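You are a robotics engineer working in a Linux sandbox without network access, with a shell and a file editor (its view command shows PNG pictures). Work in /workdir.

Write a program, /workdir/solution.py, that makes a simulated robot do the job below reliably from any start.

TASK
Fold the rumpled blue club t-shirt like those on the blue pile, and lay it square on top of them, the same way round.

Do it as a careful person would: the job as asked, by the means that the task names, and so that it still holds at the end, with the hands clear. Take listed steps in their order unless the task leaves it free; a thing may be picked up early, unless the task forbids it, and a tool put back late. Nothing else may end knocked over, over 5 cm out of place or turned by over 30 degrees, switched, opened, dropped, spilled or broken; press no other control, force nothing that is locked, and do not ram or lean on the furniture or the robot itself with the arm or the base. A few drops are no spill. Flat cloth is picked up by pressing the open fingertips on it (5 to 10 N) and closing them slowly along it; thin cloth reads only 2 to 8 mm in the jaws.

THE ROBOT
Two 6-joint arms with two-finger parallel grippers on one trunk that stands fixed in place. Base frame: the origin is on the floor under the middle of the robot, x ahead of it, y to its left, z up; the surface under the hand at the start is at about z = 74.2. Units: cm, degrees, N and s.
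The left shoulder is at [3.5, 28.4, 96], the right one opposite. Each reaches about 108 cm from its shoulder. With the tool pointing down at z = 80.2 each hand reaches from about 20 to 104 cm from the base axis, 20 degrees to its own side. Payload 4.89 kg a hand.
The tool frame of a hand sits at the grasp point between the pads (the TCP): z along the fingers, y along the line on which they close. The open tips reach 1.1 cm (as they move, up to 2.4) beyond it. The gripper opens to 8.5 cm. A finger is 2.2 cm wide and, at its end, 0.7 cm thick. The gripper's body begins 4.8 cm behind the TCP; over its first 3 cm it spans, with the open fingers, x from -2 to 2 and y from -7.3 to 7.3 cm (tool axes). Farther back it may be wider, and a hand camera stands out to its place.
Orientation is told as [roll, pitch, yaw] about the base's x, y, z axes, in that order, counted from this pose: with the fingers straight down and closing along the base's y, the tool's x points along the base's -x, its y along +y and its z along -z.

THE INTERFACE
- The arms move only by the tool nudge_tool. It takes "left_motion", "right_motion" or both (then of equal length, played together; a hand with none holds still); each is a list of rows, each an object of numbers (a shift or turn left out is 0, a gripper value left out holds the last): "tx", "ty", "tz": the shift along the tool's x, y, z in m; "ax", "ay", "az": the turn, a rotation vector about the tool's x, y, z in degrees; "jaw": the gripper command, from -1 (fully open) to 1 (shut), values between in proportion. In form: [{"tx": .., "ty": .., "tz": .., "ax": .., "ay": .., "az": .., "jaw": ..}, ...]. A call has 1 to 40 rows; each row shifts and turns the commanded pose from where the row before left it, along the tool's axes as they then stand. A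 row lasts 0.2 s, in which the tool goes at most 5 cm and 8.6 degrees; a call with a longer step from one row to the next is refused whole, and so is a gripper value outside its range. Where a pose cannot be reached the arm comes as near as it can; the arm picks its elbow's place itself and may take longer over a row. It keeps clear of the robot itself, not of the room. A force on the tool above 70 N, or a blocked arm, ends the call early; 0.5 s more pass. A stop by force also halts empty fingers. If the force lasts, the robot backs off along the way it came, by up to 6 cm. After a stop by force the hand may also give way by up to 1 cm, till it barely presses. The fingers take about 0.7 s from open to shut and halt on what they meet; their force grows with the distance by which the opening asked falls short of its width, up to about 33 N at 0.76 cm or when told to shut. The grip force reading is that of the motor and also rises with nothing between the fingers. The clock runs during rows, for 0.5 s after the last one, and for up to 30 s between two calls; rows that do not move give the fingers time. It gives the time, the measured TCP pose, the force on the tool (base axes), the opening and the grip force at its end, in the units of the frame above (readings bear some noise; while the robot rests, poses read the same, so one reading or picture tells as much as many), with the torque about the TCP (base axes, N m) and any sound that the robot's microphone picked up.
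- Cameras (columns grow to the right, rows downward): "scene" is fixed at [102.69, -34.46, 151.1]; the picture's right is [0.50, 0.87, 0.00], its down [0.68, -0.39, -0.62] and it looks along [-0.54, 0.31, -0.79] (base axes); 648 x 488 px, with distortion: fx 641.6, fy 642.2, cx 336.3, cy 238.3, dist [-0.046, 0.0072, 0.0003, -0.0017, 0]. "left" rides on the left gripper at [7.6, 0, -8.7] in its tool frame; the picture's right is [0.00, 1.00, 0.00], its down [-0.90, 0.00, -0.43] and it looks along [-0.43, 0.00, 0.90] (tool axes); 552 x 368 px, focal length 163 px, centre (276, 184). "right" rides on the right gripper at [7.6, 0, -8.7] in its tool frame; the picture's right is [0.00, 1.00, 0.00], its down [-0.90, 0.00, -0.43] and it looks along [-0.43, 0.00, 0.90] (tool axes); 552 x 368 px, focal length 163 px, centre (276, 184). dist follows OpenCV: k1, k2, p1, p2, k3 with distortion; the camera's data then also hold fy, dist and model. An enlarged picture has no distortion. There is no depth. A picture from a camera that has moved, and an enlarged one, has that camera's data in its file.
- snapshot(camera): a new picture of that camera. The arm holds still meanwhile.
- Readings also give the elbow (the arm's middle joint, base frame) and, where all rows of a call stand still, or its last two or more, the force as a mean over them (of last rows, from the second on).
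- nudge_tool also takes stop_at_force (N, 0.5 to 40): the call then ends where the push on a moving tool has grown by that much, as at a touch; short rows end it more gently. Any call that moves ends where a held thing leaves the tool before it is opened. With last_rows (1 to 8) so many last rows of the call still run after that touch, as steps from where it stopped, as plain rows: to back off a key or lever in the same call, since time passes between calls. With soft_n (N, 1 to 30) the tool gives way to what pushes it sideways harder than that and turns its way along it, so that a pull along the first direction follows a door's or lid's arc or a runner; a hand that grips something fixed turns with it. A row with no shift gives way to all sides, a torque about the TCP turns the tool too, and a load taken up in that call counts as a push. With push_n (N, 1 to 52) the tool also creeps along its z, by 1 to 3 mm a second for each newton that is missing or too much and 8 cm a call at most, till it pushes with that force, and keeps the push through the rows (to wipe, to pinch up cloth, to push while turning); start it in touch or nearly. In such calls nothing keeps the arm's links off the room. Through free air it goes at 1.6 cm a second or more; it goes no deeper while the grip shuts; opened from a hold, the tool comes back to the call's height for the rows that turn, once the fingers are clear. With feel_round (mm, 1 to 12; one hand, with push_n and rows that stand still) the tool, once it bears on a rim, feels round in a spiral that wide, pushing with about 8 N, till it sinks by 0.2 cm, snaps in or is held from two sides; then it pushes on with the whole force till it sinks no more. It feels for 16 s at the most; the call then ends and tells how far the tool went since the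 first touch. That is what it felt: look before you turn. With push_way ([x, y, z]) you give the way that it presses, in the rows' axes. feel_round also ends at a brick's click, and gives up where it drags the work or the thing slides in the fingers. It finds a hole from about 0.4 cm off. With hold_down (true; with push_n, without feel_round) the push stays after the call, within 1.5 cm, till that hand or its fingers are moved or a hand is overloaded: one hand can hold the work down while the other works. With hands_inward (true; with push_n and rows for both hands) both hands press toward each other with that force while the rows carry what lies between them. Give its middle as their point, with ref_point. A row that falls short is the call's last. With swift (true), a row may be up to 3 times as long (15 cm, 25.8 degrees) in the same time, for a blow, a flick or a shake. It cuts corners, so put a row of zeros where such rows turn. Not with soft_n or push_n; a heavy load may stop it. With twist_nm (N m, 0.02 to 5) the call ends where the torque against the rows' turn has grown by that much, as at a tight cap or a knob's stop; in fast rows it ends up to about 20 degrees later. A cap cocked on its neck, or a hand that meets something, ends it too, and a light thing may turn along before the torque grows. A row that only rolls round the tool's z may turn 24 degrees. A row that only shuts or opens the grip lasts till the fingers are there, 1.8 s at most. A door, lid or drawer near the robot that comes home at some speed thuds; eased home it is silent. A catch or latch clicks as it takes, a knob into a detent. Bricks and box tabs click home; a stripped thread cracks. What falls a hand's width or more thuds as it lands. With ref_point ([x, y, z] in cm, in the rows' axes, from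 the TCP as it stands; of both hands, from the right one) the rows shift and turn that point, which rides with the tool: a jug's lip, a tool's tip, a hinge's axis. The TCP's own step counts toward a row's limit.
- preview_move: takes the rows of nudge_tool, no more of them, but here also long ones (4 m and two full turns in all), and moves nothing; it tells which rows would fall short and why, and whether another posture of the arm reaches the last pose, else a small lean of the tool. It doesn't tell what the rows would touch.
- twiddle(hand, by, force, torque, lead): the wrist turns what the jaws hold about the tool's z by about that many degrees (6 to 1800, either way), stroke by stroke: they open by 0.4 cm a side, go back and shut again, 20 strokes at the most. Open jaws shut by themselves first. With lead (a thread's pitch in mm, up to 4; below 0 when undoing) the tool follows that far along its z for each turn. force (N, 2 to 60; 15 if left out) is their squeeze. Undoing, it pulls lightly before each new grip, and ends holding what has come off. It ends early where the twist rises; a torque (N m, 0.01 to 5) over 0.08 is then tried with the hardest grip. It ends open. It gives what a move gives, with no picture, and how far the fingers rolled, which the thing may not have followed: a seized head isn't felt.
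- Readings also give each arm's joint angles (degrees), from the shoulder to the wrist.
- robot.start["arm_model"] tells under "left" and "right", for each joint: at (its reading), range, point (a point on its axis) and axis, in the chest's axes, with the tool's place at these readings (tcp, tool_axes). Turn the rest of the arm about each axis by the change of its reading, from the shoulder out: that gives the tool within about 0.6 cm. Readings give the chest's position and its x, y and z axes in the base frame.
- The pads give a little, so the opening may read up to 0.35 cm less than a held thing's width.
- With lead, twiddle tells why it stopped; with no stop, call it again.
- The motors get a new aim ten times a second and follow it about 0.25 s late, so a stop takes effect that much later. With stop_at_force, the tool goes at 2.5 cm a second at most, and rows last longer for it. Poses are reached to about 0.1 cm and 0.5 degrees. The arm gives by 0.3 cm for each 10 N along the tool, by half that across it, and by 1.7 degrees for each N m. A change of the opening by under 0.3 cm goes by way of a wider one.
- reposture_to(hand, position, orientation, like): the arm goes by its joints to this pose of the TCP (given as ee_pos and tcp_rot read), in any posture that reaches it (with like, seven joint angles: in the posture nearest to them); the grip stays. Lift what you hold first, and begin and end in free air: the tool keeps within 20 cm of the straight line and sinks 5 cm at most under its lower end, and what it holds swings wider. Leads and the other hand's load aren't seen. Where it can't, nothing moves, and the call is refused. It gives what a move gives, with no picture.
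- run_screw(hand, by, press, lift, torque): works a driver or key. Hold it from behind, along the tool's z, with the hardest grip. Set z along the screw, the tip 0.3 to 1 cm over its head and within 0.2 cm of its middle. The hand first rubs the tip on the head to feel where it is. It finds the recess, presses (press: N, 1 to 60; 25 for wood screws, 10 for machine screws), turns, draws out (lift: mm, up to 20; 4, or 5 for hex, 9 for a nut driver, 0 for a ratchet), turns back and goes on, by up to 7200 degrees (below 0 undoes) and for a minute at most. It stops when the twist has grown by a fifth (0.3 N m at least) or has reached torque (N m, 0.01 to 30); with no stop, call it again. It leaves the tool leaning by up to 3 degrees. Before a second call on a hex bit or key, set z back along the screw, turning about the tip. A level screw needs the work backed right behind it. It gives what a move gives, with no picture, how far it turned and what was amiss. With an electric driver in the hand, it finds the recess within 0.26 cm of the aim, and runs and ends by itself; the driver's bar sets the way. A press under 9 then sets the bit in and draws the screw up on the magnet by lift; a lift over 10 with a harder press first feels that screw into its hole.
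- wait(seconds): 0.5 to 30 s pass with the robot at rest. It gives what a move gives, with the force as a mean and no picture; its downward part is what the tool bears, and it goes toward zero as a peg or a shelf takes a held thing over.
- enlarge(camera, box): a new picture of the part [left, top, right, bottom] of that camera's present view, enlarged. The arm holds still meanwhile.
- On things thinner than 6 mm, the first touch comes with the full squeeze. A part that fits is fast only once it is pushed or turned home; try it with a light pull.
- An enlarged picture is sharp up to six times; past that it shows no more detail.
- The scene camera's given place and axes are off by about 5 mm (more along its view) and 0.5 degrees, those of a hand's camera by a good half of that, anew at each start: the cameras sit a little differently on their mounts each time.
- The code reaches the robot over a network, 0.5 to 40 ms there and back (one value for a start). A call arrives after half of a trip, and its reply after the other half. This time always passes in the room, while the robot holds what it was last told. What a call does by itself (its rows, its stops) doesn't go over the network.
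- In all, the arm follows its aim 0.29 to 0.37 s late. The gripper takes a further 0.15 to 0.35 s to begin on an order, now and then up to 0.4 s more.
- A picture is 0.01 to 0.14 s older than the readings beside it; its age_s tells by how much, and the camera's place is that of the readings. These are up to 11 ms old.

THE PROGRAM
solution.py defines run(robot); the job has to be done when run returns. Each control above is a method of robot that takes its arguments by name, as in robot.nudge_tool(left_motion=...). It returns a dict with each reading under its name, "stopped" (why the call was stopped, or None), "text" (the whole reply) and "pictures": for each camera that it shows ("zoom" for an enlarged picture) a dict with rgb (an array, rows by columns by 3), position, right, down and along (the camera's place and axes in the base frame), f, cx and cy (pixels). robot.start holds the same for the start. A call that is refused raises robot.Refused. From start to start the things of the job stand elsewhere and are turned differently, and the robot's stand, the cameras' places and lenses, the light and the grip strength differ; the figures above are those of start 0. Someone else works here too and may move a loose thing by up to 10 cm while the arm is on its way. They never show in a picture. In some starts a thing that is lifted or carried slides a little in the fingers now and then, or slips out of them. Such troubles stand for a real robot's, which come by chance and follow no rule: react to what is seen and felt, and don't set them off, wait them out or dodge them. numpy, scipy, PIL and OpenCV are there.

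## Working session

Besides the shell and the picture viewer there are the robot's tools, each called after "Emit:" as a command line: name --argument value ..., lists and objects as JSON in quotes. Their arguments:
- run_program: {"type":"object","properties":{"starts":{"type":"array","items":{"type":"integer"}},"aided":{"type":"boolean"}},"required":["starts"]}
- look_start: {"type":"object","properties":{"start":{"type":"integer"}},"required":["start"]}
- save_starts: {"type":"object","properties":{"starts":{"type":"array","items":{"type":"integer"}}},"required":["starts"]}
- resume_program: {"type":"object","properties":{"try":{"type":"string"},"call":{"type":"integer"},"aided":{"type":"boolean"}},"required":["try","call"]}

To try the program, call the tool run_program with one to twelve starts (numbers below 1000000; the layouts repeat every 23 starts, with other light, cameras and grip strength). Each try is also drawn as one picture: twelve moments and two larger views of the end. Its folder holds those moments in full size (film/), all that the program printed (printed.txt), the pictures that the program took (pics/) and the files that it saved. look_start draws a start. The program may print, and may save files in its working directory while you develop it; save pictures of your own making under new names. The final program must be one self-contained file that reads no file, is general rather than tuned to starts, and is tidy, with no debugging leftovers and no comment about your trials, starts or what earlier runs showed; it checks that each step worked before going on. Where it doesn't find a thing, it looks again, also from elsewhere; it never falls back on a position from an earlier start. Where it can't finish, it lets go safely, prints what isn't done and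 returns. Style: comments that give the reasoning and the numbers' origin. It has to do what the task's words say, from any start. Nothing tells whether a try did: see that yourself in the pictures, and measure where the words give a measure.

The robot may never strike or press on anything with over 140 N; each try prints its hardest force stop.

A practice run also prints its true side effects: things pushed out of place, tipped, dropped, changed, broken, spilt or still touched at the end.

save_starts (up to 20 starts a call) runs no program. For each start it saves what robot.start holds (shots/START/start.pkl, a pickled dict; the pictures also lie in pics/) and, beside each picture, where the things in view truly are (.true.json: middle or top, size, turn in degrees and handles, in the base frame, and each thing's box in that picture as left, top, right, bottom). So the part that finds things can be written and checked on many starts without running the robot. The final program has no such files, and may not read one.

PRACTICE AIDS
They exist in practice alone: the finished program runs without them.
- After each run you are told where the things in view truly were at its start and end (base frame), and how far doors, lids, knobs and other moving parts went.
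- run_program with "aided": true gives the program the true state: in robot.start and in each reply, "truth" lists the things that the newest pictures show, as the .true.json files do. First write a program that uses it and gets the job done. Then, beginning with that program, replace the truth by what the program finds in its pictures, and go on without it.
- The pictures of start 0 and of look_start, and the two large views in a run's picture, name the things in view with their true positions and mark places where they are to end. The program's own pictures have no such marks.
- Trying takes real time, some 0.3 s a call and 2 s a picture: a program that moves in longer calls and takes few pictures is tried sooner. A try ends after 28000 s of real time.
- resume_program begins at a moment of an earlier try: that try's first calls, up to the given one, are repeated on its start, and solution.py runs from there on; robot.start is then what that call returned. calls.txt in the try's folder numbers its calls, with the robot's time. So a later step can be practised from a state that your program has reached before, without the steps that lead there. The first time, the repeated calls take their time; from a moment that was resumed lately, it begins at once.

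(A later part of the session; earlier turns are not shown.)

```bash
cd /workdir && cat src/c_eyes.py src/d_shirt.py
```

```text
# ---------------------------------------------------------------- pictures

CLEAR_ROWS = 200        # in a hand camera's picture the fingers begin below this row


def project(camera, points):
    offset = np.asarray(points, float) - camera["position"]
    depth = np.maximum(offset @ camera["along"], 1e-3)
    return np.stack([camera["cx"] + camera["f"] * (offset @ camera["right"]) / depth,
                     camera["cy"] + camera["f"] * (offset @ camera["down"]) / depth], -1)


def hand_camera(pose):
    """Where the hand's camera would be at this pose (the task's figures for its mount)."""
    axes = tool_axes(pose)[0]
    return dict(position=pose[:3] + axes @ CAMERA, right=axes[:, 1], f=163, cx=276, cy=184,
                down=axes @ vec(-0.9, 0, -0.43), along=axes @ vec(-0.43, 0, 0.9))


def corners(low, high):
    return np.array([low, [high[0], low[1]], high, [low[0], high[1]]], float)


def disc(radius):
    size = 2 * int(round(radius)) + 1
    return cv2.getStructuringElement(cv2.MORPH_ELLIPSE, (size, size))


def morph(mask, kind, radius):
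    return cv2.morphologyEx(mask.astype(np.uint8), kind, disc(radius)).astype(bool)


class Chart:
    """A raster over a rectangle of the table; rows run along x and columns along y."""

    def __init__(self, low, high, scale):
        self.low, self.scale = np.asarray(low, float), scale
        self.shape = tuple(np.ceil((high - self.low) * scale).astype(int))

    def points(self):
        return self.place(np.moveaxis(np.indices(self.shape), 0, -1))

    def place(self, cells):
        return self.low + (cells + 0.5) / self.scale

    def cells(self, points):
        return (points - self.low) * self.scale - 0.5

    def read(self, raster, points):
        where = np.moveaxis(self.cells(np.atleast_2d(points)), -1, 0)
        return ndimage.map_coordinates(raster, where, order=1, mode="nearest", output=float)

    def fill(self, polygon):
        mask = np.zeros(self.shape, np.uint8)
        cv2.fillPoly(mask, [np.int32(self.cells(polygon)[:, ::-1] * 16)], 1, shift=4)
        return mask.astype(bool)

    def outside(self, mask):
        """Signed distance from the mask's edge in cm, negative within."""
        distance = ndimage.distance_transform_edt
        return np.where(mask, 0.5 - distance(mask), distance(~mask) - 0.5) / self.scale

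    def outline(self, mask):
        found, _ = cv2.findContours(mask.astype(np.uint8), cv2.RETR_EXTERNAL, cv2.CHAIN_APPROX_NONE)
        return self.place(max(found, key=len)[:, 0, ::-1])

    def patches(self, mask, least):
        """The mask's connected parts of at least this many square cm, largest first."""
        labels, _ = ndimage.label(mask)
        areas = np.bincount(labels.ravel())[1:] / self.scale ** 2
        return [labels == k + 1 for k in np.argsort(-areas) if areas[k] >= least]


def hull(points):
    return cv2.convexHull(np.float32(points))[:, 0].astype(float)


class View(Chart):
    """A picture laid flat on a level plane, and its colours."""

    def __init__(self, camera, low, high, z, scale, last_row=None):
        super().__init__(low, high, scale)
        self.eye, self.z = camera["position"], z
        pixels = np.float32(project(camera, at_height(self.points(), z)) - 0.5)
        rows, columns = camera["rgb"].shape[:2]
        self.seen = np.all((pixels >= 0) & (pixels <= [columns - 1, last_row or rows - 1]), -1)
        pixels[~self.seen] = -9
        self.rgb = cv2.remap(camera["rgb"], pixels, None, cv2.INTER_CUBIC)
        smooth = cv2.GaussianBlur(np.float32(self.rgb), (0, 0), 0.8) + 2
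        # Logs of colour ratios do not depend on shade. Red against green is about -0.5 on the
        # mat, -0.35 on the shirt and 0 on the table; blue against green -0.1, 0.45 and 0.05.
        red, blue = np.log(smooth[..., 0] / smooth[..., 1]), np.log(smooth[..., 2] / smooth[..., 1])
        self.green = self.seen & (red < -0.28) & (blue < 0.16) & (smooth[..., 1] > 30)
        if self.green.sum() > 60 * scale ** 2:      # the mat tells this camera's colour cast
            red -= np.median(red[self.green]) + 0.52
            blue -= np.median(blue[self.green]) + 0.10
        self.shade = np.log(smooth.sum(-1))
        self.blue = self.seen & (blue > 0.19) & (blue - red > 0.42)
        self.yellow = self.seen & (red > 0) & (blue < -0.35)
        self.pale = self.seen & ~self.blue & (red > -0.22) & (smooth[..., 1] > 50)

    def hidden_by(self, polygon, top):
        """The part of this view that is covered by an upright block."""
        stretch = (self.eye[2] - self.z) / (self.eye[2] - top)
        return self.fill(hull(np.vstack([polygon, self.eye[:2] + (polygon - self.eye[:2]) * stretch])))


def viewpoint(arm, low, high):
    """The pose from which the camera sees the rectangle most nearly from above, and how far
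    off its middle that is. The picture is clear from 23 degrees behind the fingers' line to 31
    ahead of it, and far wider sideways."""
    middle = (low + high) / 2
    height = max(26.0, 1.02 * (high - low)[0], 0.45 * (high - low)[1])
    inward = unit(arm.root[:2] - middle)
    for offset in sorted(range(-30, 70, 3), key=abs):
        eye = middle + offset * inward
        angles = np.degrees(np.arctan2(vec(low[0], high[0]) - eye[0], height))
        sideways = np.degrees(np.arctan2(middle[1] - eye[1], height))
        for roll in (0, 0.5, 1):
            pose = vec(0, 0, 0, 0, angles.mean() - 4, roll * sideways)
            pose[:3] = vec(*eye, TABLE + height) - tool_axes(pose)[0] @ CAMERA
            pose = arm.unwound(pose)
            if arm.fits(pose)[0]:
                return pose, abs(offset)
    return None, np.inf


def look(rig, low, high, z=TABLE, scale=5):
    """A view of the rectangle, by the hand that is placed better, with the other out of it."""
    options = {h: viewpoint(rig.arms[h], low, high) for h in HANDS}
    hand = min(HANDS, key=lambda h: options[h][1] + 0.1 * rig.arms[h].distance((low + high) / 2))
    if options[hand][0] is None:
        raise Stuck("no hand can look there")
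    rig.travel({h: options[h][0] if h == hand else rig.idle(h) for h in HANDS})
    return glance(rig, hand, low, high, z, scale)


def glance(rig, hand, low, high, z, scale):
    """A view of the rectangle from where the hand is."""
    pixels = project(hand_camera(rig.aim[hand]), at_height(corners(low, high), z))
    first = np.clip(pixels.min(0) - 3, 0, [512, CLEAR_ROWS - 40])
    last = np.clip(pixels.max(0) + 3, first + 30, [552, CLEAR_ROWS])
    reply = rig.robot.enlarge(camera=hand, box=[int(k) for k in (*first, *last)])
    camera = rig.camera(reply["pictures"]["zoom"])
    last_row = camera["cy"] + (CLEAR_ROWS - 184) * camera["f"] / 163
    view = View(camera, low, high, z, scale, min(last_row, len(camera["rgb"]) - 1))
    dev_view(view, camera)  # DEV
    return view
# ---------------------------------------------------------------- the shirt
# The pattern was measured in pictures of the shirt lying flat. Its origin is the shirt's middle,
# with x towards the collar and y across.

NECK, HEM, FLANK = 22.0, -22.0, 15.5
HALF = np.array([(20.5, 0), (20.9, 3), (NECK, 5.3), (18.2, 12.3), (12.5, 23), (3.8, 19.2),
                 (4.6, FLANK), (HEM, FLANK)])
PRINT = vec(6.0, 0)         # middle of the train and its lettering
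PRINT_AREA = 98.0
HEADLINE = 9.2              # width of the print's top line of lettering
PACK = vec(22.7, 18.6)      # length and width of the shirts on the pile
# How far from the middle line to crease: a little less than on the pile, because the soft
# creases roll outwards at the shoulders while the shirt is carried there.
CREASE = PACK[1] / 2 - 0.6
PACK_MIDDLE = vec(NECK - PACK[0] / 2, 0)


def both_sides(half):
    return np.vstack([half, half[::-1] * [1, -1]])


class Shape(Chart):
    """A polygon with its distance field and evenly spaced points along its edge."""

    def __init__(self, polygon):
        super().__init__(polygon.min(0) - 15, polygon.max(0) + 15, 4)
        self.mask = self.fill(polygon)
        self.field = self.outside(self.mask)
        self.edge = self.outline(self.mask)[::5]

    def distance(self, points):
        return self.read(self.field, points)


PATTERN = Shape(both_sides(HALF))
PACKED = Shape(both_sides(np.vstack([HALF[:3], (19.8, PACK[1] / 2), (NECK - PACK[0], PACK[1] / 2)])))


def with_print(view, blue):
    """The cloth with its print filled in, and the print alone. The print's widest part is
    5 cm across; pale bays that open to the outside are table, not print."""
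    light = view.pale | view.yellow
    pad = 4 * view.scale
    closed = morph(np.pad(blue, pad), cv2.MORPH_CLOSE, 2.8 * view.scale)[pad:-pad, pad:-pad]
    closed = ndimage.binary_fill_holes(closed)
    table = light & ~morph(closed, cv2.MORPH_DILATE, view.scale)
    table = ndimage.binary_dilation(table, np.ones((3, 3)), 3 * view.scale, light)
    marks = light & closed & ~table
    return ndimage.binary_fill_holes(morph(blue | marks, cv2.MORPH_CLOSE, 1)), marks


class Cloth:
    """One patch of blue cloth in a view; it may go on where the view is `hidden`."""

    def __init__(self, view, mask, marks, hidden):
        self.view, self.mask, self.marks = view, mask, marks & mask
        self.points = view.points()[mask]
        self.area = mask.sum() / view.scale ** 2
        self.print_area = self.marks.sum() / view.scale ** 2
        self.edge = view.outline(mask)[::int(0.8 * view.scale)]
        self.field = view.outside(mask)
        self.lenient_field = view.outside(mask | morph(hidden, cv2.MORPH_DILATE, view.scale))
        self.true_edge = self.edge[view.read(self.lenient_field, self.edge) > -0.4]

    def distance(self, points):
        return self.view.read(self.field, points)

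    def missing(self, points):
        """How far these points are from any place where the cloth may be."""
        return np.maximum(self.view.read(self.lenient_field, points), 0)

    def print_middle(self):
        return self.view.points()[self.marks].mean(0)

    def prints(self):
        """The middle of each print, for two shirts that touch make one patch."""
        view = self.view
        groups = view.patches(morph(self.marks, cv2.MORPH_DILATE, 2 * view.scale), PRINT_AREA)
        return [view.points()[group & self.marks].mean(0) for group in groups]

    def headline(self, pose):
        """The width of the print's top 2.2 cm, on a shirt that lies by this pose."""
        ink = pose.pattern(self.view.points()[self.marks])
        x, y = ink[length(ink - ink.mean(0)) < 9].T
        return np.ptp(np.percentile(y[x > np.percentile(x, 99) - 2.2], [1, 99]))

    def near(self, point, radius):
        return self.points[length(self.points - point) < radius]

    def tips(self):
        """Corners that stick out, as (corner, place to pinch it, sharpness). The sharpness is
        0 on a straight edge and 0.5 at a right angle; taken close up, it tells a true corner
        of the shirt from a rounded lobe of the heap."""
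        found = []
        for corner in hull(self.edge):
            share = [len(self.near(corner, r)) / (np.pi * (r * self.view.scale) ** 2)
                     for r in (2, 2.8, 5)]
            found.append((corner, self.near(corner, 3.2).mean(0), 1 - 2 * np.mean(share)))
        tips = []
        for tip in sorted(found, key=lambda tip: -tip[2]):
            if all(length(tip[0] - other[0]) > 5 for other in tips):
                tips.append(tip)
        return tips

    def seams(self):
        """How strongly each place looks like the edge of an upper layer: a thin dark line."""
        plain = morph(self.mask & self.view.blue, cv2.MORPH_ERODE, 0.7 * self.view.scale)
        shade = self.view.shade
        dip = cv2.morphologyEx(shade, cv2.MORPH_BLACKHAT, disc(0.9 * self.view.scale))
        return np.where(plain, dip - np.median(dip[plain]), 0)


def cloths(view, hidden=None):
    """The patches of blue cloth in the view that could be a shirt, largest first."""
    hidden = np.zeros(view.shape, bool) if hidden is None else hidden
    mask, marks = with_print(view, view.blue & ~hidden)
    mask = morph(mask, cv2.MORPH_OPEN, 0.4 * view.scale)
    return [Cloth(view, patch, marks, hidden) for patch in view.patches(mask, 120)]


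class Pose2:
    """Where the pattern lies on the table."""

    def __init__(self, angle, middle):
        self.angle, self.middle = angle, np.asarray(middle, float)

    def place(self, points):
        return self.middle + turned(np.asarray(points, float), self.angle)

    def pattern(self, points):
        return turned(points - self.middle, -self.angle)


def settle(residuals, guess, scale=1.0):
    """Least squares that takes little notice of crumpled corners."""
    return optimize.least_squares(residuals, guess, loss="cauchy", f_scale=scale, max_nfev=25,
                                  xtol=1e-3, ftol=1e-3)


def misfit(residuals):
    return float(np.sqrt(np.mean(np.minimum(np.abs(residuals), 4) ** 2)))


def fit_pack(cloth, anchor):
    """The pose of a folded shirt with its print here, and how far its outline is off, in cm."""
    edge = cloth.true_edge[length(cloth.true_edge - anchor) < 21]

    def residuals(p):
        pose = Pose2(p[0], p[1:])
        return np.r_[PACKED.distance(pose.pattern(edge)), cloth.missing(pose.place(PACKED.edge))]

    guesses = [vec(a, *(anchor - turned(PRINT, a))) for a in range(0, 360, 10)]
    best = settle(residuals, min(guesses, key=lambda p: misfit(residuals(p))))
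    # Other cloth may lie against one side, so the worst third does not count.
    return Pose2(best.x[0], best.x[1:]), np.percentile(np.abs(best.fun), 67)


class Fold(Pose2):
    """The pattern with one straight fold. Its middle lies by the pose; whatever is more than
    `offset` out in the direction `way` is folded over or under as a flap."""

    def __init__(self, p):
        super().__init__(p[0], p[1:3])
        self.way, self.offset = heading(p[3]), p[4]
        self.misfit, self.face_up, self.flap_on_top = np.inf, None, None

    def beyond(self, points):
        return points @ self.way - self.offset

    def mirrored(self, points):
        return points - 2 * self.beyond(points)[..., None] * self.way

    def folded(self, points):
        points = np.asarray(points, float)
        return np.where(self.beyond(points)[..., None] > 0, self.mirrored(points), points)

    def where(self, points):
        return self.place(self.folded(points))

    def distance(self, points):
        points = self.pattern(points)
        layers = np.minimum(PATTERN.distance(points), PATTERN.distance(self.mirrored(points)))
        return np.maximum(layers, self.beyond(points))

    def clearance(self, points):
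        """How far these points of the pattern lie from the other layer; below 0 they overlap."""
        return PATTERN.distance(self.mirrored(np.atleast_2d(points)))

    def overlap(self, point):
        """0 where this point of the pattern lies alone, 1 on the other layer, 2 beneath it. At
        the fold's end both layers are the same spot."""
        if abs(self.beyond(point)) < 4 or self.clearance(point)[0] > 1:
            return 0
        return 1 if (self.beyond(point) > 0) == self.flap_on_top else 2


class FoldLibrary:
    """Coarse silhouettes of all single folds, each with its fold along the raster's first row."""

    def __init__(self):
        self.cells = grid(np.arange(0.5, 48), np.arange(-29.5, 30))     # depth, along
        self.lines = [(a, c) for a in range(0, 360, 5)
                      for c in np.arange(0.5, (both_sides(HALF) @ heading(a)).max() + 1, 1.5)]
        self.masks = np.zeros((len(self.lines), len(self.cells)), np.uint8)
        for mask, (angle, offset) in zip(self.masks, self.lines):
            for sign in (-1, 1):
                points = turned(self.cells * [sign, 1] + [offset, 0], angle)
                cells = np.clip(np.rint(PATTERN.cells(points)).astype(int), 0,
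                                np.array(PATTERN.shape) - 1)
                mask |= PATTERN.mask[cells[:, 0], cells[:, 1]]

    def guesses(self, cloth, count):
        """The best matches, trying each long straight side of the patch as the fold."""
        outline = cv2.approxPolyDP(np.float32(hull(cloth.edge)), 1.2, True)[:, 0].astype(float)
        sides = sorted(zip(outline, np.roll(outline, -1, 0)), key=lambda s: -length(s[1] - s[0]))
        centre, masks, found = cloth.points.mean(0), np.float32(self.masks), []
        for start, end in sides[:5]:
            out = unit(across(end - start))
            out *= np.sign(out @ (start - centre))
            foot = centre + out * np.percentile((cloth.points - centre) @ out, 99.5)
            feet = foot + np.arange(-10, 11)[:, None] * across(out)
            spread = turned(self.cells * [-1, 1], bearing(out))
            seen = np.float32(cloth.distance(feet[:, None] + spread) < 0)
            shared = masks @ seen.T
            match = shared / (masks.sum(1)[:, None] + cloth.area - shared)
            for k in np.argsort(-match.max(1))[:40]:
                angle, offset = self.lines[k]
                middle = feet[np.argmax(match[k])] - offset * out
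                found.append((match[k].max(), vec(bearing(out) - angle, *middle, angle, offset)))
        chosen = []
        for _, p in sorted(found, key=lambda f: -f[0]):
            if all(abs(wrap(p[0] - q[0])) > 12 or length(p[1:3] - q[1:3]) > 4
                   or abs(wrap(p[3] - q[3])) > 20 for q in chosen):
                chosen.append(p)
        return chosen[:count]


def fit_fold(cloth, library):
    """The singly folded patterns that match the patch, best first."""
    def residuals(p):
        fold = Fold(p)
        return np.r_[fold.distance(cloth.true_edge), cloth.missing(fold.where(PATTERN.edge))]

    folds = []
    for guess in library.guesses(cloth, 8):
        result = settle(residuals, guess)
        fold = Fold(result.x)
        fold.misfit = misfit(result.fun)
        judge_layers(fold, cloth)
        folds.append(fold)
    return sorted(folds, key=lambda fold: fold.misfit + fold.doubt)


def judge_layers(fold, cloth):
    """Decide from the print and from the layers' edges which layer is on top and which shows
    its front; `doubt` tells how badly even the best reading agrees with the print."""
    view = cloth.view
    ink = PRINT + grid(np.arange(-5, 5.5), np.arange(-5.5, 6))
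    near_print = morph(cloth.marks, cv2.MORPH_DILATE, 1.2 * view.scale)
    seen = view.read(near_print, fold.where(ink)) > 0.5
    stray = 0.0
    if cloth.print_area:
        marks = view.points()[cloth.marks][::5]
        stray = cloth.print_area * np.mean(length(marks[:, None] - fold.where(ink)).min(1) > 2.5)
    seams = ndimage.maximum_filter(cloth.seams(), 2 * view.scale)
    inner = PATTERN.edge[(fold.clearance(PATTERN.edge) < -2)
                         & (cloth.distance(fold.where(PATTERN.edge)) < -1.5)]
    lines = []
    for flap in (False, True):
        points = inner[(fold.beyond(inner) > 0) == flap]
        lines.append(np.sum(np.clip(view.read(seams, fold.where(points)), 0, 0.3) - 0.15)
                     if len(points) else 0.0)
    on_flap, bare = fold.beyond(ink) > 0, fold.clearance(ink) > 0
    readings = []
    for face_up, flap_on_top in itertools.product((False, True), repeat=2):
        shown = (on_flap != face_up) & ((on_flap == flap_on_top) | bare)
        wrong = np.sum(shown != seen) + stray
        readings.append((wrong - 3 * lines[flap_on_top], wrong, face_up, flap_on_top))
    _, wrong, fold.face_up, fold.flap_on_top = min(readings)
    fold.doubt = max(wrong - 20, 0) / 80


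class Spread:
    """The shirt spread out, with either side open or tucked under. Its body may be pushed up and
    turned against its chest, since a pleat tends to form between the armpits. `creases` gives,
    for each tucked side (1 or -1), the crease's distance from the middle line at collar and hem."""

    HINGE = vec(4, 0)

    def __init__(self, p, sides, face_up=True):
        self.p, self.bend, self.pleat, self.face_up = p, p[3], p[4], face_up
        self.chest = Pose2(p[0], p[1:3])
        self.body = Pose2(p[0] + p[3], self.chest.place(self.HINGE + p[4:6])
                          - turned(self.HINGE, p[0] + p[3]))
        self.creases = {side: p[6 + 2 * k:8 + 2 * k] for k, side in enumerate(sides)}
        self.angle = p[0] + p[3] / 2

    def place(self, points):
        points = np.asarray(points, float)
        return np.where(points[..., :1] > self.HINGE[0] - 0.5,
                        self.chest.place(points), self.body.place(points))

    where = place

    def overlap(self, point):
        return 2 * (abs(point[1]) > self.crease(np.sign(point[1]), point[0]))

    def crease(self, side, x):
        at_collar, at_hem = self.creases.get(side, (40, 40))
        return at_hem + (at_collar - at_hem) * (x - HEM) / (NECK - HEM)

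    def width(self, x):
        return self.crease(1, x) + self.crease(-1, x)

    def axis(self):
        """With both sides tucked: the pose of the line that runs midway between the creases."""
        hem, neck = (self.place([x, self.crease(1, x) - self.width(x) / 2]) for x in (HEM, NECK))
        return Pose2(bearing(neck - hem), (neck + hem) / 2)

    def distance(self, points):
        parts = []
        for pose, sign in ((self.chest, 1), (self.body, -1)):
            within = pose.pattern(points)
            x, y = within.T
            parts.append(np.max([PATTERN.distance(within), sign * (self.HINGE[0] - x) - 1,
                                 y - self.crease(1, x), -y - self.crease(-1, x)], 0))
        return np.minimum(*parts)

    def outline(self):
        x, y = PATTERN.edge.T
        return self.place(np.c_[x, np.clip(y, -self.crease(-1, x), self.crease(1, x))])

    def errors(self, cloth):
        return np.r_[self.distance(cloth.true_edge), cloth.missing(self.outline())]

    def misfit(self, cloth, around=None):
        """How far the outlines differ, in cm: all over, or within 9 cm of a point."""
        errors = self.errors(cloth)
        if around is not None:
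            errors = errors[length(np.vstack([cloth.true_edge, self.outline()]) - around) < 9]
        return misfit(errors) if len(errors) else np.inf


def fit_spread(cloth, sides):
    """The spread shirt with these sides tucked that matches the patch best, or None. Without
    a print to be seen it is taken to lie open on its face."""
    face_up = cloth.print_area > 0.3 * PRINT_AREA
    if not face_up and (sides or cloth.area < 950):
        return None
    mark = PRINT if face_up else PATTERN.points()[PATTERN.mask].mean(0)
    anchor = cloth.print_middle() if face_up else cloth.points.mean(0)

    def residuals(p):
        spread = Spread(p, sides)
        along, aside = (spread.chest.pattern(anchor) - PRINT) * face_up
        # Each crease stiffens the shirt. Repeats weigh a residual without making it an outlier.
        limpness = (15, 6, 1)[len(sides)]
        strain = [spread.bend / limpness, spread.pleat / 6, min(spread.pleat, 0), p[5] / 2]
        return np.r_[spread.errors(cloth), [along] * 3, [aside] * 10, strain * 4]

    def guess(angle, pleat):
        middle = anchor - turned(mark + [0 if face_up else pleat / 2, 0], angle)
        return vec(angle, *middle, 0, pleat, 0, *[CREASE] * 2 * len(sides))

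    guesses = sorted((guess(*g) for g in grid(np.arange(0, 360, 8), [0, 5])),
                     key=lambda p: misfit(residuals(p)))
    best = min((settle(residuals, p) for p in guesses[:3 if face_up else 6]), key=lambda r: r.cost)
    return Spread(best.x, sides, face_up)


def follow_strip(cloth, strip, shift):
    """The strip after it has been drawn by about this much. One end may now lie unseen on the
    pile, so its shape is taken to be as before."""
    def moved(change):
        return Spread(np.r_[strip.p[:3] + change, strip.p[3:]], (1, -1))

    # The pinch gathers some cloth and the release brushes it on, so it may have come farther.
    fits = [settle(lambda change: moved(change).errors(cloth), vec(0, *shift + more * unit(shift)))
            for more in (0, 2, 4)]
    return moved(min(fits, key=lambda fit: fit.cost).x)
```

```bash
cd /workdir && ls runs | tail -5; ls runs/*023* | head -20; cat dev/draws.py dev/t_half.py dev/fake.py dev/t_plan.py dev/steps.sh
```

```text
fake_start7
fake_start8
fake_start80
fake_start83
fake_start9
runs/023_start255:
calls.txt
film
film.png
hang19.png
hang33.png
log.txt
pics
printed.txt
s05.png
s07.png
s09.png
s11.png
s13.png
s15.png
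s17.png
s19.png
s23.png
s25.png
s27.png
import sys,glob,re,numpy as np
num=lambda x:[float(v) for v in re.findall(r'-?\d+\.?\d*',x.replace('int64',''))]
for run in sys.argv[1:]:
  for d in sorted(glob.glob(f'runs/{run}_start*'),key=lambda d:int(d.split('start')[1])):
    L=open(d+'/log.txt').read().split('\n'); s=int(d.split('start')[1]); h=None; P=None
    for i,l in enumerate(L):
        if l.startswith('  halving'): h=num(l)
        if l.startswith('pile'): P=num(l)
        if l.startswith('STEP stack'):
            G=np.array([num(x) for x in re.findall(r'\[.*?\]',l)])
            af=next((m for m in L[i:] if m.startswith(('SQUARE','MISHAP'))),'')
            line=np.degrees(np.arctan2(*(G[0,:2]-G[1,:2])[::-1])); ask=(G[:,3]-line+90)%180-90
            w=next((m for m in L[i:] if 'push_n' in m),''); w=re.findall(r' w(0\.\d+)',w)
            print(run,s,f'L{s%23}','plan',h and h[1:],'pile',P[:2],'at',G[:,:2].round().tolist(),'span',np.linalg.norm(G[0,:2]-G[1,:2]).round(1),'askew',ask.round(),'lean',np.hypot(G[:,4],G[:,5]).round(),af[7:].replace('overhang','oh').replace('covered','cov').split(' area')[0].split('print')[-1])
# exact halving grips for the planner's crease lays
import sys; sys.path.insert(0,'/workdir/dev')
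from t_plan import *
def exact(P,pts):
    line=pts[0]-pts[1]; b=P.bench; lay=S.Lays(b.pile.place([S.HALFWAY+2,0]),-S.heading(0),-1,0); turn=P.turn(line,lay.lines)
    g,c=S.choose_grips(b,dict(zip(S.HANDS,pts)),25,lay.ends,turn)
    if not g: return 'none'
    st=[(pts.mean(0),S.TABLE+27,0,None)]+[(lay.before(k),S.PILE_TOP+h,turn,None) for k,h in ((24,24),(23,20),(6,5.5),(0,1.5))]
    try:
        path,sw=P.rig.sweep(g,st); span=[S.length(p['left'][:3]-p['right'][:3]) for p in path]; dense=min(P.rig.gap(np.linspace(a['left'],b['left'],5),np.linspace(a['right'],b['right'],5)).min() for a,b in zip([g]+path,path))
    except S.Mishap: sw=99; dense=0; span=[0]
    return f'sweep {sw:.1f} gap {dense:.1f} span {np.ptp(span):.1f} {c:.1f} ask '+','.join(f'{(p[3]-S.bearing(line)+90)%180-90:.0f}' for p in g.values())
for n in map(int,sys.argv[1:]):
    P=S.Planner(bench(n)); t=time.time(); print('layout',n)
    for s,k in itertools.product((1,-1),repeat=2):
        L=P.crease_lays(s,k); hang,_=S.hanging(*S.crease_hold(s)[::k]); t1=time.time()
        for i in np.argsort(L.costs)[:2]:
            if L.costs[i]>min(P.crease_lays(*q).costs.min() for q in itertools.product((1,-1),repeat=2))+8: break
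            l=L.some(i); place=lambda p:l.place(hang(p))+1.5*l.ways
            f=P.finishing(lambda p:place(p)[None],0); ch=min(f,key=lambda k:f[k][0]); sh=ch[0] if ch else 0
            pts=place(np.array([(S.HALFWAY+sh,3.9),(S.HALFWAY+sh,-3.9)]))
            print(f'  {s:2d},{k:2d} {l.costs:.1f}',l.ends,round(S.bearing(l.ways)),'collar',round(S.wrap(S.bearing(pts[0]-pts[1])-90)),'draw',sh,exact(P,pts))
        t+=time.time()-t1
    print('  cpu',round(time.time()-t,1),P.close_pinch.cache_info().misses)
# offline stand-in: kinematics + ideal cloth.  python3 dev/fake.py starts...
import sys, os, pickle, shutil, importlib.util, traceback, time, json, numpy as np, cv2
os.chdir('/workdir'); sys.path.insert(0,'/workdir/dev')
from scipy.spatial.transform import Rotation as Rot
import lib, col
HALF=np.array([(20.5,0),(20.9,3),(22,5.3),(18.2,12.3),(12.5,23),(3.8,19.2),(4.6,15.5),(-22,15.5)]); POLY=np.vstack([HALF,HALF[::-1]*[1,-1]])
g=np.stack(np.meshgrid(np.arange(-22,22,.2),np.arange(-23,23,.2)),-1).reshape(-1,2)
P=g[np.array([cv2.pointPolygonTest(np.float32(POLY),tuple(p),False)>0 for p in g])]
INK=((abs(P[:,1])<5.6)&(P[:,0]>.2)&(P[:,0]<8.2))|((abs(P[:,1])<4.8)&(P[:,0]>11.3)&(P[:,0]<12.5))
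ac=lambda v:np.array([-v[1],v[0]]); un=lambda v:v/np.linalg.norm(v)
class Fake:
    class Refused(Exception): pass
    def __init__(s,n):
        s.start=pickle.load(open(f'/workdir/shots/{n%23}/start.pkl','rb')); os.chdir('/workdir'); s.O,s.R,h=col.frame(n%23); s.rng=np.random.default_rng(n)
        s.p={h:np.array(s.start[h+'_ee_pos']) for h in ('left','right')}; s.Q={h:lib.rot(s.start[h+'_tcp_rot']) for h in s.p}
        s.w={h:8.5 for h in s.p}; s.held={}; s.t=0; s.notes=[]; s.trace=[]
        c=np.array(h['centre'][:2]); a=[(22,5.3),(22,-5.3),(12.5,23),(12.5,-23)][n//23%4]
        s.cone(np.array(a),c+s.R@[10,8],un(s.R@[10,8.]),.5); s.mingap=99
    def cone(s,a,end,way,k=1):
        d=P-a; r=np.linalg.norm(d,axis=1); an=np.arctan2(d[:,1],d[:,0])-np.arctan2(*-a[::-1])
        s.W=end-k*.95*(r-1.5)[:,None]*way+((1.5+r*.19)*np.sin(5*an))[:,None]*ac(way); s.L=r/60; s.F=np.zeros(len(P),bool)
    def tip(s,h): return s.p[h]+2.4*s.Q[h][:,2]
    def reading(s,stopped=None):
        r=dict(time_s=s.t,stopped=stopped,text='')
        for h in s.p: r.update({h+'_ee_pos':s.p[h].round(2),h+'_tcp_rot':Rot.from_matrix(s.Q[h]@lib.R0).as_euler('xyz',degrees=True),h+'_wrist_force':np.array([0,0,6. if s.tip(h)[2]<74.5 else 0]),h+'_grip_width':s.w[h] if s.w[h]>0 else .4*(h in s.held),h+'_grasp_force':0})
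        return r
    def note(s,t):
        if t not in s.notes: s.notes.append(t)
    def nudge_tool(s,left_motion=None,right_motion=None,stop_at_force=None,**k):
        M={h:m for h,m in (('left',left_motion),('right',right_motion)) if m}; assert len({len(m) for m in M.values()})==1 and all(len(m)<=40 for m in M.values())
        for i in range(len(list(M.values())[0])):
            s.t+=.2; opened=[]
            for h,m in M.items():
                r=m[i]; t=np.array([r[k] for k in ('tx','ty','tz')])*100; a=np.array([r[k] for k in ('ax','ay','az')])
                assert np.linalg.norm(t)<=5 and np.linalg.norm(a)<=8.6,(t,a)
                p=s.p[h]+s.Q[h]@t; Q=s.Q[h]@Rot.from_rotvec(a,degrees=True).as_matrix(); q=lib.ik(h,p,Q)
                if q is None or q[6]>81.5 or q[6]<16 or abs(q[5])>175 or not 12<q[4]<168 or not -95<q[1]<112 or not -66<(q[3]+66)%360-66<273: s.note(f'IK {h} t{s.t:.0f} {None if q is None else q.round()}')
                s.p[h],s.Q[h]=p,Q
                if 'jaw' in r:
                    w=(1-r['jaw'])*4.25
                    if w<.01 and s.w[h]>=.01:
                        d=np.linalg.norm(s.W-s.tip(h)[:2],axis=1); n=np.flatnonzero(d<1.2)
                        if len(n): n=n[s.L[n]>s.L[n].max()-.2]; j=n[np.argmin(d[n])]; s.held[h]=(P[j],s.F[j],s.tip(h)); s.trace=[]
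                    if w>1 and h in s.held: opened.append(h)
                    s.w[h]=w if w>=.01 else 0
            if s.held: s.trace.append(np.mean([s.tip(h) for h in s.held],0))
            if opened: s.drop()
            import solution as S
            rig=S._rig; rig_r=rig.reading; rig.reading=s.reading(); ps=[rig.measured(h) for h in s.p]; g=rig.gap(*ps)[0]; s.mingap=min(s.mingap,g); rig.reading=rig_r
            if g<1.0: open('log.txt','a').write(f'GAP {g:.1f} t{s.t:.1f} {ps[0].round()} {ps[1].round()}\n')
            if stop_at_force and len(s.held)==2:
                D=np.linalg.norm(s.held['left'][0]-s.held['right'][0]); v=s.tip('left')-s.tip('right'); e=np.linalg.norm(v)-D-.5
                if e>0: s.p['left']-=un(v)*e/2; s.p['right']+=un(v)*e/2; s.t+=.5; return s.reading('force')
        s.t+=.5; return s.reading()
    def drop(s):
        T=np.array(s.trace); way=un(T[-1,:2]-T[max(0,len(T)-5),:2]+1e-6); H=s.held; s.held={}
        if len(H)==1:
            (a,f,p0),=H.values()
            if T[-1,2]>78.5:
                d=(P[:,0]-a[0]); s.W=T[-1,:2]-(abs(d)-1)[:,None]*way-np.clip(P[:,1],-9.3,9.3)[:,None]*ac(way); s.L=(d>0)*1.; s.F=d>0; s.note(f'STACK {a.round(1)} {f}'); return
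            return s.cone(a,T[-1,:2],way)
        (a,f,pa),(b,_,pb)=H['left'],H['right']; l,r=s.tip('left')[:2],s.tip('right')[:2]; e=un(l-r); n=ac(e)*np.sign(ac(e)@way)
        if np.linalg.norm(l-r)<20:
            if T[:,2].max()<74.2+12: s.W=s.W+(l+r-pa[:2]-pb[:2])/2; s.note('DRAW'); return
            d=P[:,0]-(a[0]+b[0])/2; y=np.where(abs(P[:,1])>9.3,np.sign(P[:,1])*18.6-P[:,1],P[:,1]); s.W=(l+r)/2-(abs(d)-1)[:,None]*n+y[:,None]*e; s.F=(d>0)&(abs(P[:,1])<9.3); s.L=s.F*1.; s.note(f'STACK {a.round(1)} {b.round(1)} {f}'); return
        if T[:,2].max()<74.2+22:
            e0=un((pa-pb)[:2]); n0=ac(e0)*np.sign(ac(e0)@way); d=s.W-(pa+pb)[:2]/2; t=d@n0; s.L=np.where(t>0,-s.L-1,s.L+1); s.F=s.F^(t>0)
            s.W=(l+r)/2+(d@e0)[:,None]*e-(abs(t)+0.5)[:,None]*n; return
        e0=un(a-b); d=P-(a+b)/2; t=d@ac(e0); s.W=(l+r)/2+(d@e0)[:,None]*e-abs(t)[:,None]*n
        s.F=(t>0)==(ac(e)@-n>0); s.L=(s.F==f)*1.
    def snapshot(s,camera): return {}
    def enlarge(s,camera,box):
        if camera=='scene': return {}
        assert 0<=box[0]<box[2]<=552 and 0<=box[1]<box[3]<=368,box
        c=lib.hand_cam(s.p[camera],s.Q[camera]); k=min(552/(box[2]-box[0]),368/(box[3]-box[1])); c.update(f=c['f']*k,cx=276-((box[0]+box[2])/2-276)*k,cy=184-((box[1]+box[3])/2-184)*k)
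        X,Y=np.meshgrid((np.arange(552)+.5-c['cx'])/c['f'],(np.arange(368)+.5-c['cy'])/c['f']); ray=c['along']+X[...,None]*c['right']+Y[...,None]*c['down']
        hit=lambda z:((c['position']+ray*((z-c['position'][2])/np.minimum(ray[...,2:],-1e-3)))[...,:2]-s.O)@s.R
        u,v=np.moveaxis(hit(74.2),-1,0); im=np.full((368,552,3),90,np.uint8); im[(u>-2.5)&(v<24.6)]=200; im[(u>0)&(u<42.6)&(v<0)&(v>-55.7)]=(70,120,108)
        def paint(W,L,F,ink,z):
            tex=np.zeros((600,700,3),np.uint8); o=np.argsort(L); ij=np.clip(np.int32((W[o]+[20,80])*5),0,[598,698]); lay=np.full((600,700),-9.,np.float32)
            for lv in np.unique(np.round(L)):
                m=np.round(L[o])==lv; a=np.zeros((600,700),np.uint8); a[ij[m,0],ij[m,1]]=1; a=cv2.morphologyEx(a,cv2.MORPH_CLOSE,np.ones((5,5))); tex[cv2.dilate(a,np.ones((3,3)))>0]=(25,35,60); tex[a>0]=(50,72,120)
                m&=(F&ink)[o]; a=a*0; a[ij[m,0],ij[m,1]]=1; tex[cv2.morphologyEx(a,cv2.MORPH_CLOSE,np.ones((3,3)))>0]=210
            q=np.float32((hit(z)+[20,80])*5-.5); t=cv2.remap(tex,q[...,1],q[...,0],cv2.INTER_NEAREST); im[t.any(-1)]=t[t.any(-1)]
        top=any(n.startswith('STACK') for n in s.notes)
        if not top: paint((s.W-s.O)@s.R,s.L,s.F,INK,74.6)
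        m=(abs(P[:,1])<9.4)&(P[:,0]>-.9); paint(P[m]+[2.45,10.1],np.zeros(m.sum()),np.ones(m.sum(),bool),INK[m],77.8)
        if top: paint((s.W-s.O)@s.R,s.L,s.F,INK,79.5)
        c['rgb']=im; return dict(pictures=dict(zoom=c))
if __name__=='__main__':
  for n in map(int,sys.argv[1:]):
    f=Fake(n); d=f'/workdir/runs/fake_start{n}'; shutil.rmtree(d,ignore_errors=True); os.makedirs(d); os.chdir(d)
    sp=importlib.util.spec_from_file_location('solution','/workdir/solution.py'); S=importlib.util.module_from_spec(sp); sys.modules['solution']=S; sp.loader.exec_module(S)
    init=S.Rig.__init__
    def hook(self,r): init(self,r); S._rig=self
    S.Rig.__init__=hook; t=time.time()
    try: S.run(f)
    except Exception: traceback.print_exc()
    steps=[(l.split()[1] if l[0]=='S' else l.strip()[:40]) for l in open('log.txt') if l.startswith(('STEP','MISHAP'))]
    print(n,f'{f.t:.0f}s cpu{time.time()-t:.0f} gap{f.mingap:.0f}',' '.join(steps),f.notes[:4],flush=True)
import sys; sys.path.insert(0,'/workdir/dev')
from off import *
import col, time, itertools
def bench(n):
    class R: start=pickle.load(open(f'/workdir/shots/{n}/start.pkl','rb'))
    O,Rm,h=col.frame(n); rig=S.Rig(R); rig.set_frame(O,S.bearing(Rm[:,0]))
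    b=S.Bench.__new__(S.Bench); b.rig=rig; b.far=S.vec(42.6,-55.7); b.mat=S.corners(S.vec(0,-55.7),S.vec(42.6,0)); b.pile=S.Pose2(0,[2.45,10.1])
    c=(np.array(h['centre'][:2])-O)@Rm; b.chart=S.Chart(S.vec(-35,-110),S.vec(92,62),1)
    heap=c+S.heading(np.arange(0,360,30))*[10,13]
    b.room=np.minimum(b.chart.outside(b.chart.fill(b.mat))-1.5,b.chart.outside(b.chart.fill(heap))-2)
    for a in rig.arms.values(): a.ground=b.ground
    return b
def show(n,L):
    k=np.argmin(L.costs); return f'{n} {L.costs[k]:.1f}@{L.ends[k].round().astype(int).tolist()}>{S.bearing(L.ways[k]):.0f}'
if __name__=='__main__':
  for n in map(int,sys.argv[1:]):
    P=S.Planner(bench(n)); t=time.time(); so=list(itertools.product((1,-1),repeat=2))
    print(n,'crease',' '.join(show(f'{s},{k}',P.crease_lays(s,k)) for s,k in so),f'{time.time()-t:.1f}s')
    print('  up',' '.join(show(f'{s},{k}',P.flank_lays(s,k,True)) for s,k in so),f'{time.time()-t:.1f}s')
    print('  down',' '.join(show(f'{s},{k}',P.flank_lays(s,k,False)) for s,k in so),f'{time.time()-t:.1f}s')
    print('  ends',' '.join(show(s,P.ends_lays(s)) for s in (1,-1)),' '.join(show(h,P.cone_lays(h)) for h in S.HANDS),f'{time.time()-t:.1f}s',flush=True)
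#!/bin/bash
for d in $(ls -d runs/$1_start* | sort -V); do echo -n "${d#*start}: "; grep -E "^(STEP|MISHAP)" $d/log.txt | awk '{if($1=="STEP")printf "%s ",$2; else printf "[%s] ",substr($0,8,45)}'; cat $d/printed.txt | head -2 | cut -c1-80 | tr '\n' ' '; echo; done
```

```bash
cd /workdir && python3 dev/draws.py 021 022 023; bash dev/steps.sh 023
```

```text
021 207 L0 plan [5.9] pile [13.2, 9.8] at [[22.0, -26.0], [30.0, -29.0]] span 7.7 askew [-16. -16.] lean [40.  0.]  1.3 off 0.7 oh 4.7
021 208 L1 plan [2.1] pile [13.2, 10.2] at [[24.0, -21.0], [18.0, -25.0]] span 7.3 askew [0. 0.] lean [20. 15.]  0.2 off 0.5 oh 0.4
021 209 L2 plan [-20.0, 1.0, 13.0] pile [13.1, 10.6] at [[14.0, -2.0], [7.0, -2.0]] span 6.5 askew [ 63. -12.] lean [20. 25.]  1.1 off 0.4 oh 2.1
021 210 L3 plan [4.4] pile [13.4, 10.2] at [[21.0, -15.0], [22.0, -22.0]] span 6.7 askew [-0. -0.] lean [20. 15.]  0.6 off 0.5 oh 0.0
021 211 L4 plan [11.0, -1.0, 19.5] pile [13.1, 10.9] at [[8.0, -8.0], [15.0, -9.0]] span 6.6 askew [-17.  -2.] lean [35. 30.]  0.4 off 0.6 oh 0.0
021 212 L5 plan [4.4] pile [13.0, 9.6] at [[18.0, -22.0], [11.0, -23.0]] span 6.9 askew [33.  3.] lean [20. 15.]  2.0 off 0.5 oh 3.8
021 213 L6 plan [-20.0, 1.0, 13.1] pile [13.5, 10.6] at [[20.0, -3.0], [12.0, -5.0]] span 7.6 askew [48.  3.] lean [20. 15.]  0.9 off 0.4 oh 1.9
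021 214 L7 plan [3.1] pile [13.1, 10.3] at [[20.0, -26.0], [14.0, -29.0]] span 7.2 askew [0. 0.] lean [25.  5.]  0.6 off 0.7 oh 0.0
021 215 L8 plan [11.1] pile [13.2, 9.8] at [[20.0, -4.0], [23.0, -11.0]] span 7.2 askew [-0. -0.] lean [20. 15.]  1.4 off 0.5 oh 0.0
021 216 L9 plan [5.2] pile [13.8, 10.3] at [[19.0, -23.0], [13.0, -23.0]] span 6.0 askew [50.  5.] lean [30. 20.]  0.3 off 0.7 oh 3.3
021 217 L10 plan [3.0] pile [13.4, 10.3] at [[24.0, -22.0], [18.0, -24.0]] span 6.8 askew [0. 0.] lean [15. 20.]  0.9 off 0.6 oh 0.3
021 218 L11 plan [2.1] pile [13.8, 10.1] at [[20.0, -30.0], [16.0, -35.0]] span 6.5 askew [-0. -0.] lean [20. 15.]  1.6 off 0.5 oh 0.0
022 219 L12 plan [4.6] pile [13.3, 10.4] at [[12.0, -23.0], [5.0, -24.0]] span 7.0 askew [16.  1.] lean [25. 10.]  1.1 off 0.4 oh 2.8
022 220 L13 plan [1.5] pile [13.5, 10.9] at [[20.0, -28.0], [19.0, -35.0]] span 6.7 askew [0. 0.] lean [15. 20.]  1.0 off 0.4 oh 0.0
022 221 L14 plan [3.7] pile [13.2, 10.3] at [[14.0, -19.0], [20.0, -24.0]] span 7.5 askew [ -1. -16.] lean [20. 15.]  1.3 off 0.3 oh 0.0
022 222 L15 plan [3.2] pile [12.5, 10.0] at [[16.0, -16.0], [20.0, -22.0]] span 7.7 askew [0. 0.] lean [35.  0.]  1.5 off 0.5 oh 4.7
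022 222 L15 plan [-11.0, 1.0, 8.7] pile [12.5, 10.0] at [[17.0, -11.0], [10.0, -11.0]] span 6.7 askew [-0. -0.] lean [15. 20.]  2.2 off 0.5 oh 0.0
022 223 L16 plan [5.7] pile [13.2, 10.4] at [[18.0, -30.0], [24.0, -29.0]] span 6.0 askew [-0. -0.] lean [25. 35.]  1.2 off 0.5 oh 0.4
022 224 L17 plan [16.8] pile [15.2, 10.6] at [[15.0, -22.0], [22.0, -26.0]] span 8.3 askew [-15. -30.] lean [40.  5.]  2.4 off 0.5 oh 3.9
022 225 L18 plan [2.2] pile [13.2, 10.3] at [[26.0, -21.0], [20.0, -23.0]] span 6.6 askew [-0. -0.] lean [15. 20.]  1.5 off 0.4 oh 0.0
022 226 L19 plan [1.5] pile [12.9, 10.4] at [[21.0, -19.0], [21.0, -26.0]] span 7.3 askew [1. 1.] lean [15. 15.]  0.5 off 0.6 oh 0.0
022 227 L20 plan [3.8] pile [12.1, 10.2] at [[14.0, -19.0], [19.0, -24.0]] span 6.5 askew [ -1. -16.] lean [15. 20.]  0.4 off 0.5 oh 0.6
022 228 L21 plan [4.1] pile [11.5, 12.3] at [[15.0, -17.0], [21.0, -22.0]] span 7.6 askew [ -1. -16.] lean [25. 10.]  0.3 off 0.4 oh 0.3
022 229 L22 plan [14.0, -1.0, 14.7] pile [13.2, 10.2] at [[5.0, -4.0], [12.0, -4.0]] span 7.1 askew [-0. -0.] lean [25. 30.]  2.4 off 0.7 oh 7.5
022 229 L22 plan [17.0, -1.0, 14.7] pile [13.5, 12.7] at [[7.0, -2.0], [14.0, -2.0]] span 6.4 askew [0. 0.] lean [25. 35.]  1.4 off 0.8 oh 1.5
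022 232 L2 plan [-20.0, 1.0, 27.2] pile [13.2, 11.4] at [[12.0, -1.0], [5.0, -2.0]] span 6.9 askew [48.  3.] lean [20. 15.]  0.3 off 0.7 oh 5.1
022 232 L2 plan [20.0, -1.0, 13.6] pile [13.5, 11.8] at [[8.0, -1.0], [15.0, -1.0]] span 6.9 askew [-0. -0.] lean [25. 35.]  0.5 off 0.5 oh 0.0
023 255 L2 plan [20.0, -1.0, 14.3] pile [13.5, 10.5] at [[10.0, -2.0], [17.0, -3.0]] span 7.5 askew [-16. -16.] lean [35.  0.]  1.3 cov 0.7 oh 16.6
023 255 L2 plan [20.0, -1.0, 14.1] pile [13.9, 11.5] at [[7.0, -3.0], [14.0, -4.0]] span 6.5 askew [-0. -0.] lean [25. 35.]  1.0 cov -0.1 oh 0.0
023 257 L4 plan [20.0, -1.0, 16.4] pile [12.9, 11.3] at [[11.0, 0.0], [17.0, -0.0]] span 6.3 askew [ -3. -33.] lean [15. 25.] fell short
023 257 L4 plan [-20.0, 1.0, 36.1] pile [12.9, 13.7] at [[14.0, -0.0], [4.0, -0.0]] span 10.1 askew [63.  3.] lean [15.  5.]  1.0 cov -0.4 oh 0.1
023 259 L6 plan [20.0, -1.0, 13.3] pile [13.2, 10.7] at [[9.0, -2.0], [15.0, -3.0]] span 6.8 askew [0. 0.] lean [25. 35.]  1.5 cov 0.2 oh 0.0
023 260 L7 plan [2.3] pile [13.2, 10.4] at [[29.0, -21.0], [22.0, -23.0]] span 6.4 askew [0. 0.] lean [10. 25.]  0.5 cov 0.2 oh 0.0
023 262 L9 plan [7.9] pile [13.8, 10.8] at [[18.0, -22.0], [11.0, -23.0]] span 7.7 askew [33.  3.] lean [30.  5.]  0.3 cov 2.4 oh 0.9
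023 262 L9 plan [11.1] pile [13.8, 10.9] at [[14.0, -25.0], [21.0, -28.0]] span 7.7 askew [-16. -31.] lean [40.  5.]  1.8 cov 0.6 oh 0.0
023 268 L15 plan [7.9] pile [13.3, 10.4] at [[18.0, -22.0], [12.0, -22.0]] span 6.7 askew [33.  3.] lean [30. 10.]  1.1 cov -0.3 oh 0.0
023 270 L17 plan [-11.0, 1.0, 8.9] pile [12.9, 10.2] at [[18.0, -10.0], [11.0, -10.0]] span 6.9 askew [0. 0.] lean [15. 20.]  0.6 cov 0.9 oh 0.0
023 275 L22 plan [-20.0, 1.0, 33.9] pile [13.3, 11.7] at [[14.0, -0.0], [7.0, -2.0]] span 7.0 askew [51. 36.] lean [20. 15.]  2.0 cov -0.1 oh 11.9
023 278 L2 plan [-20.0, 1.0, 35.1] pile [13.2, 10.5] at [[13.0, -1.0], [6.0, -1.0]] span 7.2 askew [49.  4.] lean [20. 15.]  1.2 cov 1.5 oh 0.0
023 278 L2 plan [-20.0, 1.0, 34.1] pile [13.3, 12.6] at [[12.0, -2.0], [4.0, -2.0]] span 7.5 askew [48.  3.] lean [20. 15.]  2.1 cov 3.0 oh 0.1
023 278 L2 plan [20.0, -1.0, 16.7] pile [13.3, 12.5] at [[5.0, -2.0], [12.0, -2.0]] span 6.6 askew [0. 0.] lean [25. 35.]  0.9 cov 0.0 oh 0.0
023 280 L4 plan [-20.0, 1.0, 41.7] pile [13.1, 10.5] at [[13.0, -1.0], [4.0, -2.0]] span 9.2 askew [63.  3.] lean [20.  5.]  0.7 cov -0.1 oh 2.0
023 282 L6 plan [20.0, -1.0, 13.3] pile [13.4, 10.8] at [[10.0, -2.0], [18.0, -3.0]] span 7.0 askew [-0. -0.] lean [25. 35.]  1.5 cov 0.0 oh 0.0
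023 298 L22 plan [-20.0, 1.0, 35.2] pile [12.8, 11.2] at [[15.0, 0.0], [8.0, -1.0]] span 7.0 askew [49.  4.] lean [25. 15.] fell short
023 298 L22 plan [20.0, -1.0, 14.6] pile [17.4, 15.6] at [[10.0, 1.0], [16.0, -0.0]] span 6.1 askew [0. 0.] lean [25. 35.]  0.8 cov 4.9 oh 6.3
255: corner ends flank flank crease tuck draw stack unstack corner ends flank crease tuck draw stack 
257: corner ends flank flank flank corner ends corner ends flank crease tuck crease tuck draw stack [fell short] corner ends flank crease flank crease flank crease tuck draw stack 
259: corner ends corner ends corner ends flank crease tuck draw stack 
260: corner ends flank flank crease flank crease tuck stack 
262: corner ends flank flank crease tuck stack unstack corner ends corner ends flank crease flank flank flank corner ends flank corner ends flank corner ends flank crease tuck stack 
268: corner ends flank corner ends flank flank flank crease corner ends flank corner ends flank crease tuck stack 
270: corner ends flank corner ends flank crease tuck draw stack 
275: corner ends flank corner ends flank crease tuck draw [fell short] draw [fell short] draw [fell short] draw [fell short] draw [stopped in row 3 (left hand): the held thing ] draw [stopped in row 3 (left hand): the held thing ] draw [stopped in row 3 (left hand): the held thing ] draw [stopped in row 3 (left hand): the held thing ] crease crease tuck crease tuck crease tuck crease flank flank flank corner ends flank flank crease crease crease crease flank crease flank crease tuck draw stack 
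278: corner ends flank flank flank corner ends corner ends corner ends flank corner ends flank crease tuck draw stack unstack corner ends corner flank crease tuck draw stack unstack corner ends flank flank crease tuck draw stack 
280: corner ends corner ends corner ends flank corner flank flank corner ends flank corner ends flank crease corner ends corner ends flank flank corner ends corner ends flank crease tuck draw stack 
282: corner ends flank crease tuck draw stack 
298: corner ends flank corner ends flank crease flank crease tuck draw stack [fell short] corner ends corner ends corner ends corner ends [nothing in the left hand] ends [nothing in the left hand] corner ends [nothing in the left hand] corner ends [nothing in the left hand] ends [nothing in the left hand] corner corner ends flank crease crease corner ends flank flank flank [nothing in the left hand] flank [nothing in the left hand] corner ends flank [stopped in row 6 (left hand): the held thing ] flank [nothing in the right hand] corner [nothing in the right hand] corner [nothing in the right hand] corner ends corner ends corner ends flank crease tuck draw stack The shirt is not folded and stacked: the shirt does not lie square on the pile 
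```

```bash
cd /workdir && time python3 dev/t_half.py 2 4 6 22 9 15 17
```

```text
layout 2
  -1, 1 16.7 [ 19.5 -25.5] 0 collar 90 draw 20 sweep 3.3 gap 2.1 span 0.0 6.1 ask 0,0
  -1, 1 19.4 [ 22.5 -24. ] 10 collar 100 draw 20 sweep 4.3 gap 2.0 span 0.0 7.8 ask -15,0
  cpu 1.7 666
layout 4
  -1, 1 21.9 [ 19.5 -25.5] 0 collar 90 draw 20 sweep 2.8 gap 1.9 span 0.0 7.8 ask -15,0
  -1, 1 26.9 [ 22.5 -24. ] 10 collar 100 draw 20 sweep 3.4 gap 2.4 span 0.0 11.1 ask -30,0
  cpu 1.2 1115
layout 6
   1, 1 20.9 [  6.  -25.5] -170 collar 100 draw 17 sweep 3.3 gap 2.5 span 0.0 7.9 ask -15,0
   1, 1 22.7 [  1.5 -24. ] 180 collar 90 draw 17 sweep 3.3 gap 1.9 span 0.0 6.2 ask 0,0
  -1, 1 17.3 [ 21.  -25.5] 0 collar 90 draw 20 sweep 3.3 gap 1.9 span 0.0 6.1 ask 0,0
  -1, 1 20.6 [ 30.  -22.5] 10 collar 100 draw 17 sweep 3.3 gap 2.4 span 0.0 8.2 ask -15,0
  cpu 2.1 1970
layout 22
  -1, 1 21.9 [ 19.5 -25.5] 0 collar 90 draw 20 sweep 2.8 gap 1.9 span 0.0 7.8 ask -15,0
  -1, 1 26.9 [ 22.5 -24. ] 10 collar 100 draw 20 sweep 3.4 gap 2.4 span 0.0 11.1 ask -30,0
  cpu 1.2 2412
layout 9
   1,-1 10.1 [ 22.5 -24. ] 0 collar -90 draw -11 sweep 1.6 gap 2.1 span 0.0 3.6 ask 0,-0
   1,-1 10.1 [ 22.5 -22.5] 10 collar -80 draw -8 sweep 1.6 gap 2.1 span 0.0 3.6 ask 0,0
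  -1, 1 11.9 [ 19.5 -24. ] -90 collar 0 draw 0 sweep 1.1 gap 2.1 span 0.0 5.2 ask 0,-15
  -1, 1 12.8 [ 24.  -28.5] -20 collar 70 draw 0 sweep 2.2 gap 1.8 span 0.0 12.7 ask -15,-30
  cpu 2.2 3495
layout 15
   1,-1 10.1 [ 22.5 -24. ] 0 collar -90 draw -11 sweep 1.6 gap 2.1 span 0.0 3.6 ask 0,0
   1,-1 10.1 [ 22.5 -22.5] 10 collar -80 draw -8 sweep 1.6 gap 2.1 span 0.0 3.6 ask 0,0
  -1, 1 12.1 [ 19.5 -24. ] -90 collar 0 draw 0 sweep 1.1 gap 2.1 span 0.0 5.2 ask 0,-15
  -1, 1 12.8 [ 24.  -28.5] -20 collar 70 draw 0 sweep 2.2 gap 1.8 span 0.0 12.7 ask -15,-30
  cpu 2.1 4542
layout 17
   1,-1 10.1 [ 22.5 -24. ] 0 collar -90 draw -11 sweep 1.6 gap 2.1 span 0.0 3.6 ask 0,-0
   1,-1 10.1 [ 22.5 -22.5] 10 collar -80 draw -8 sweep 1.6 gap 2.1 span 0.0 3.6 ask 0,0
  -1, 1 12.8 [ 24.  -28.5] -20 collar 70 draw 0 sweep 2.2 gap 1.8 span 0.0 12.7 ask -15,-30
  -1, 1 13.9 [ 21. -24.] -90 collar 0 draw 0 sweep 1.1 gap 2.1 span 0.0 8.3 ask 0,-30
  cpu 1.6 5576
real	1m29.323s
user	1m25.694s
sys	0m3.728s
```

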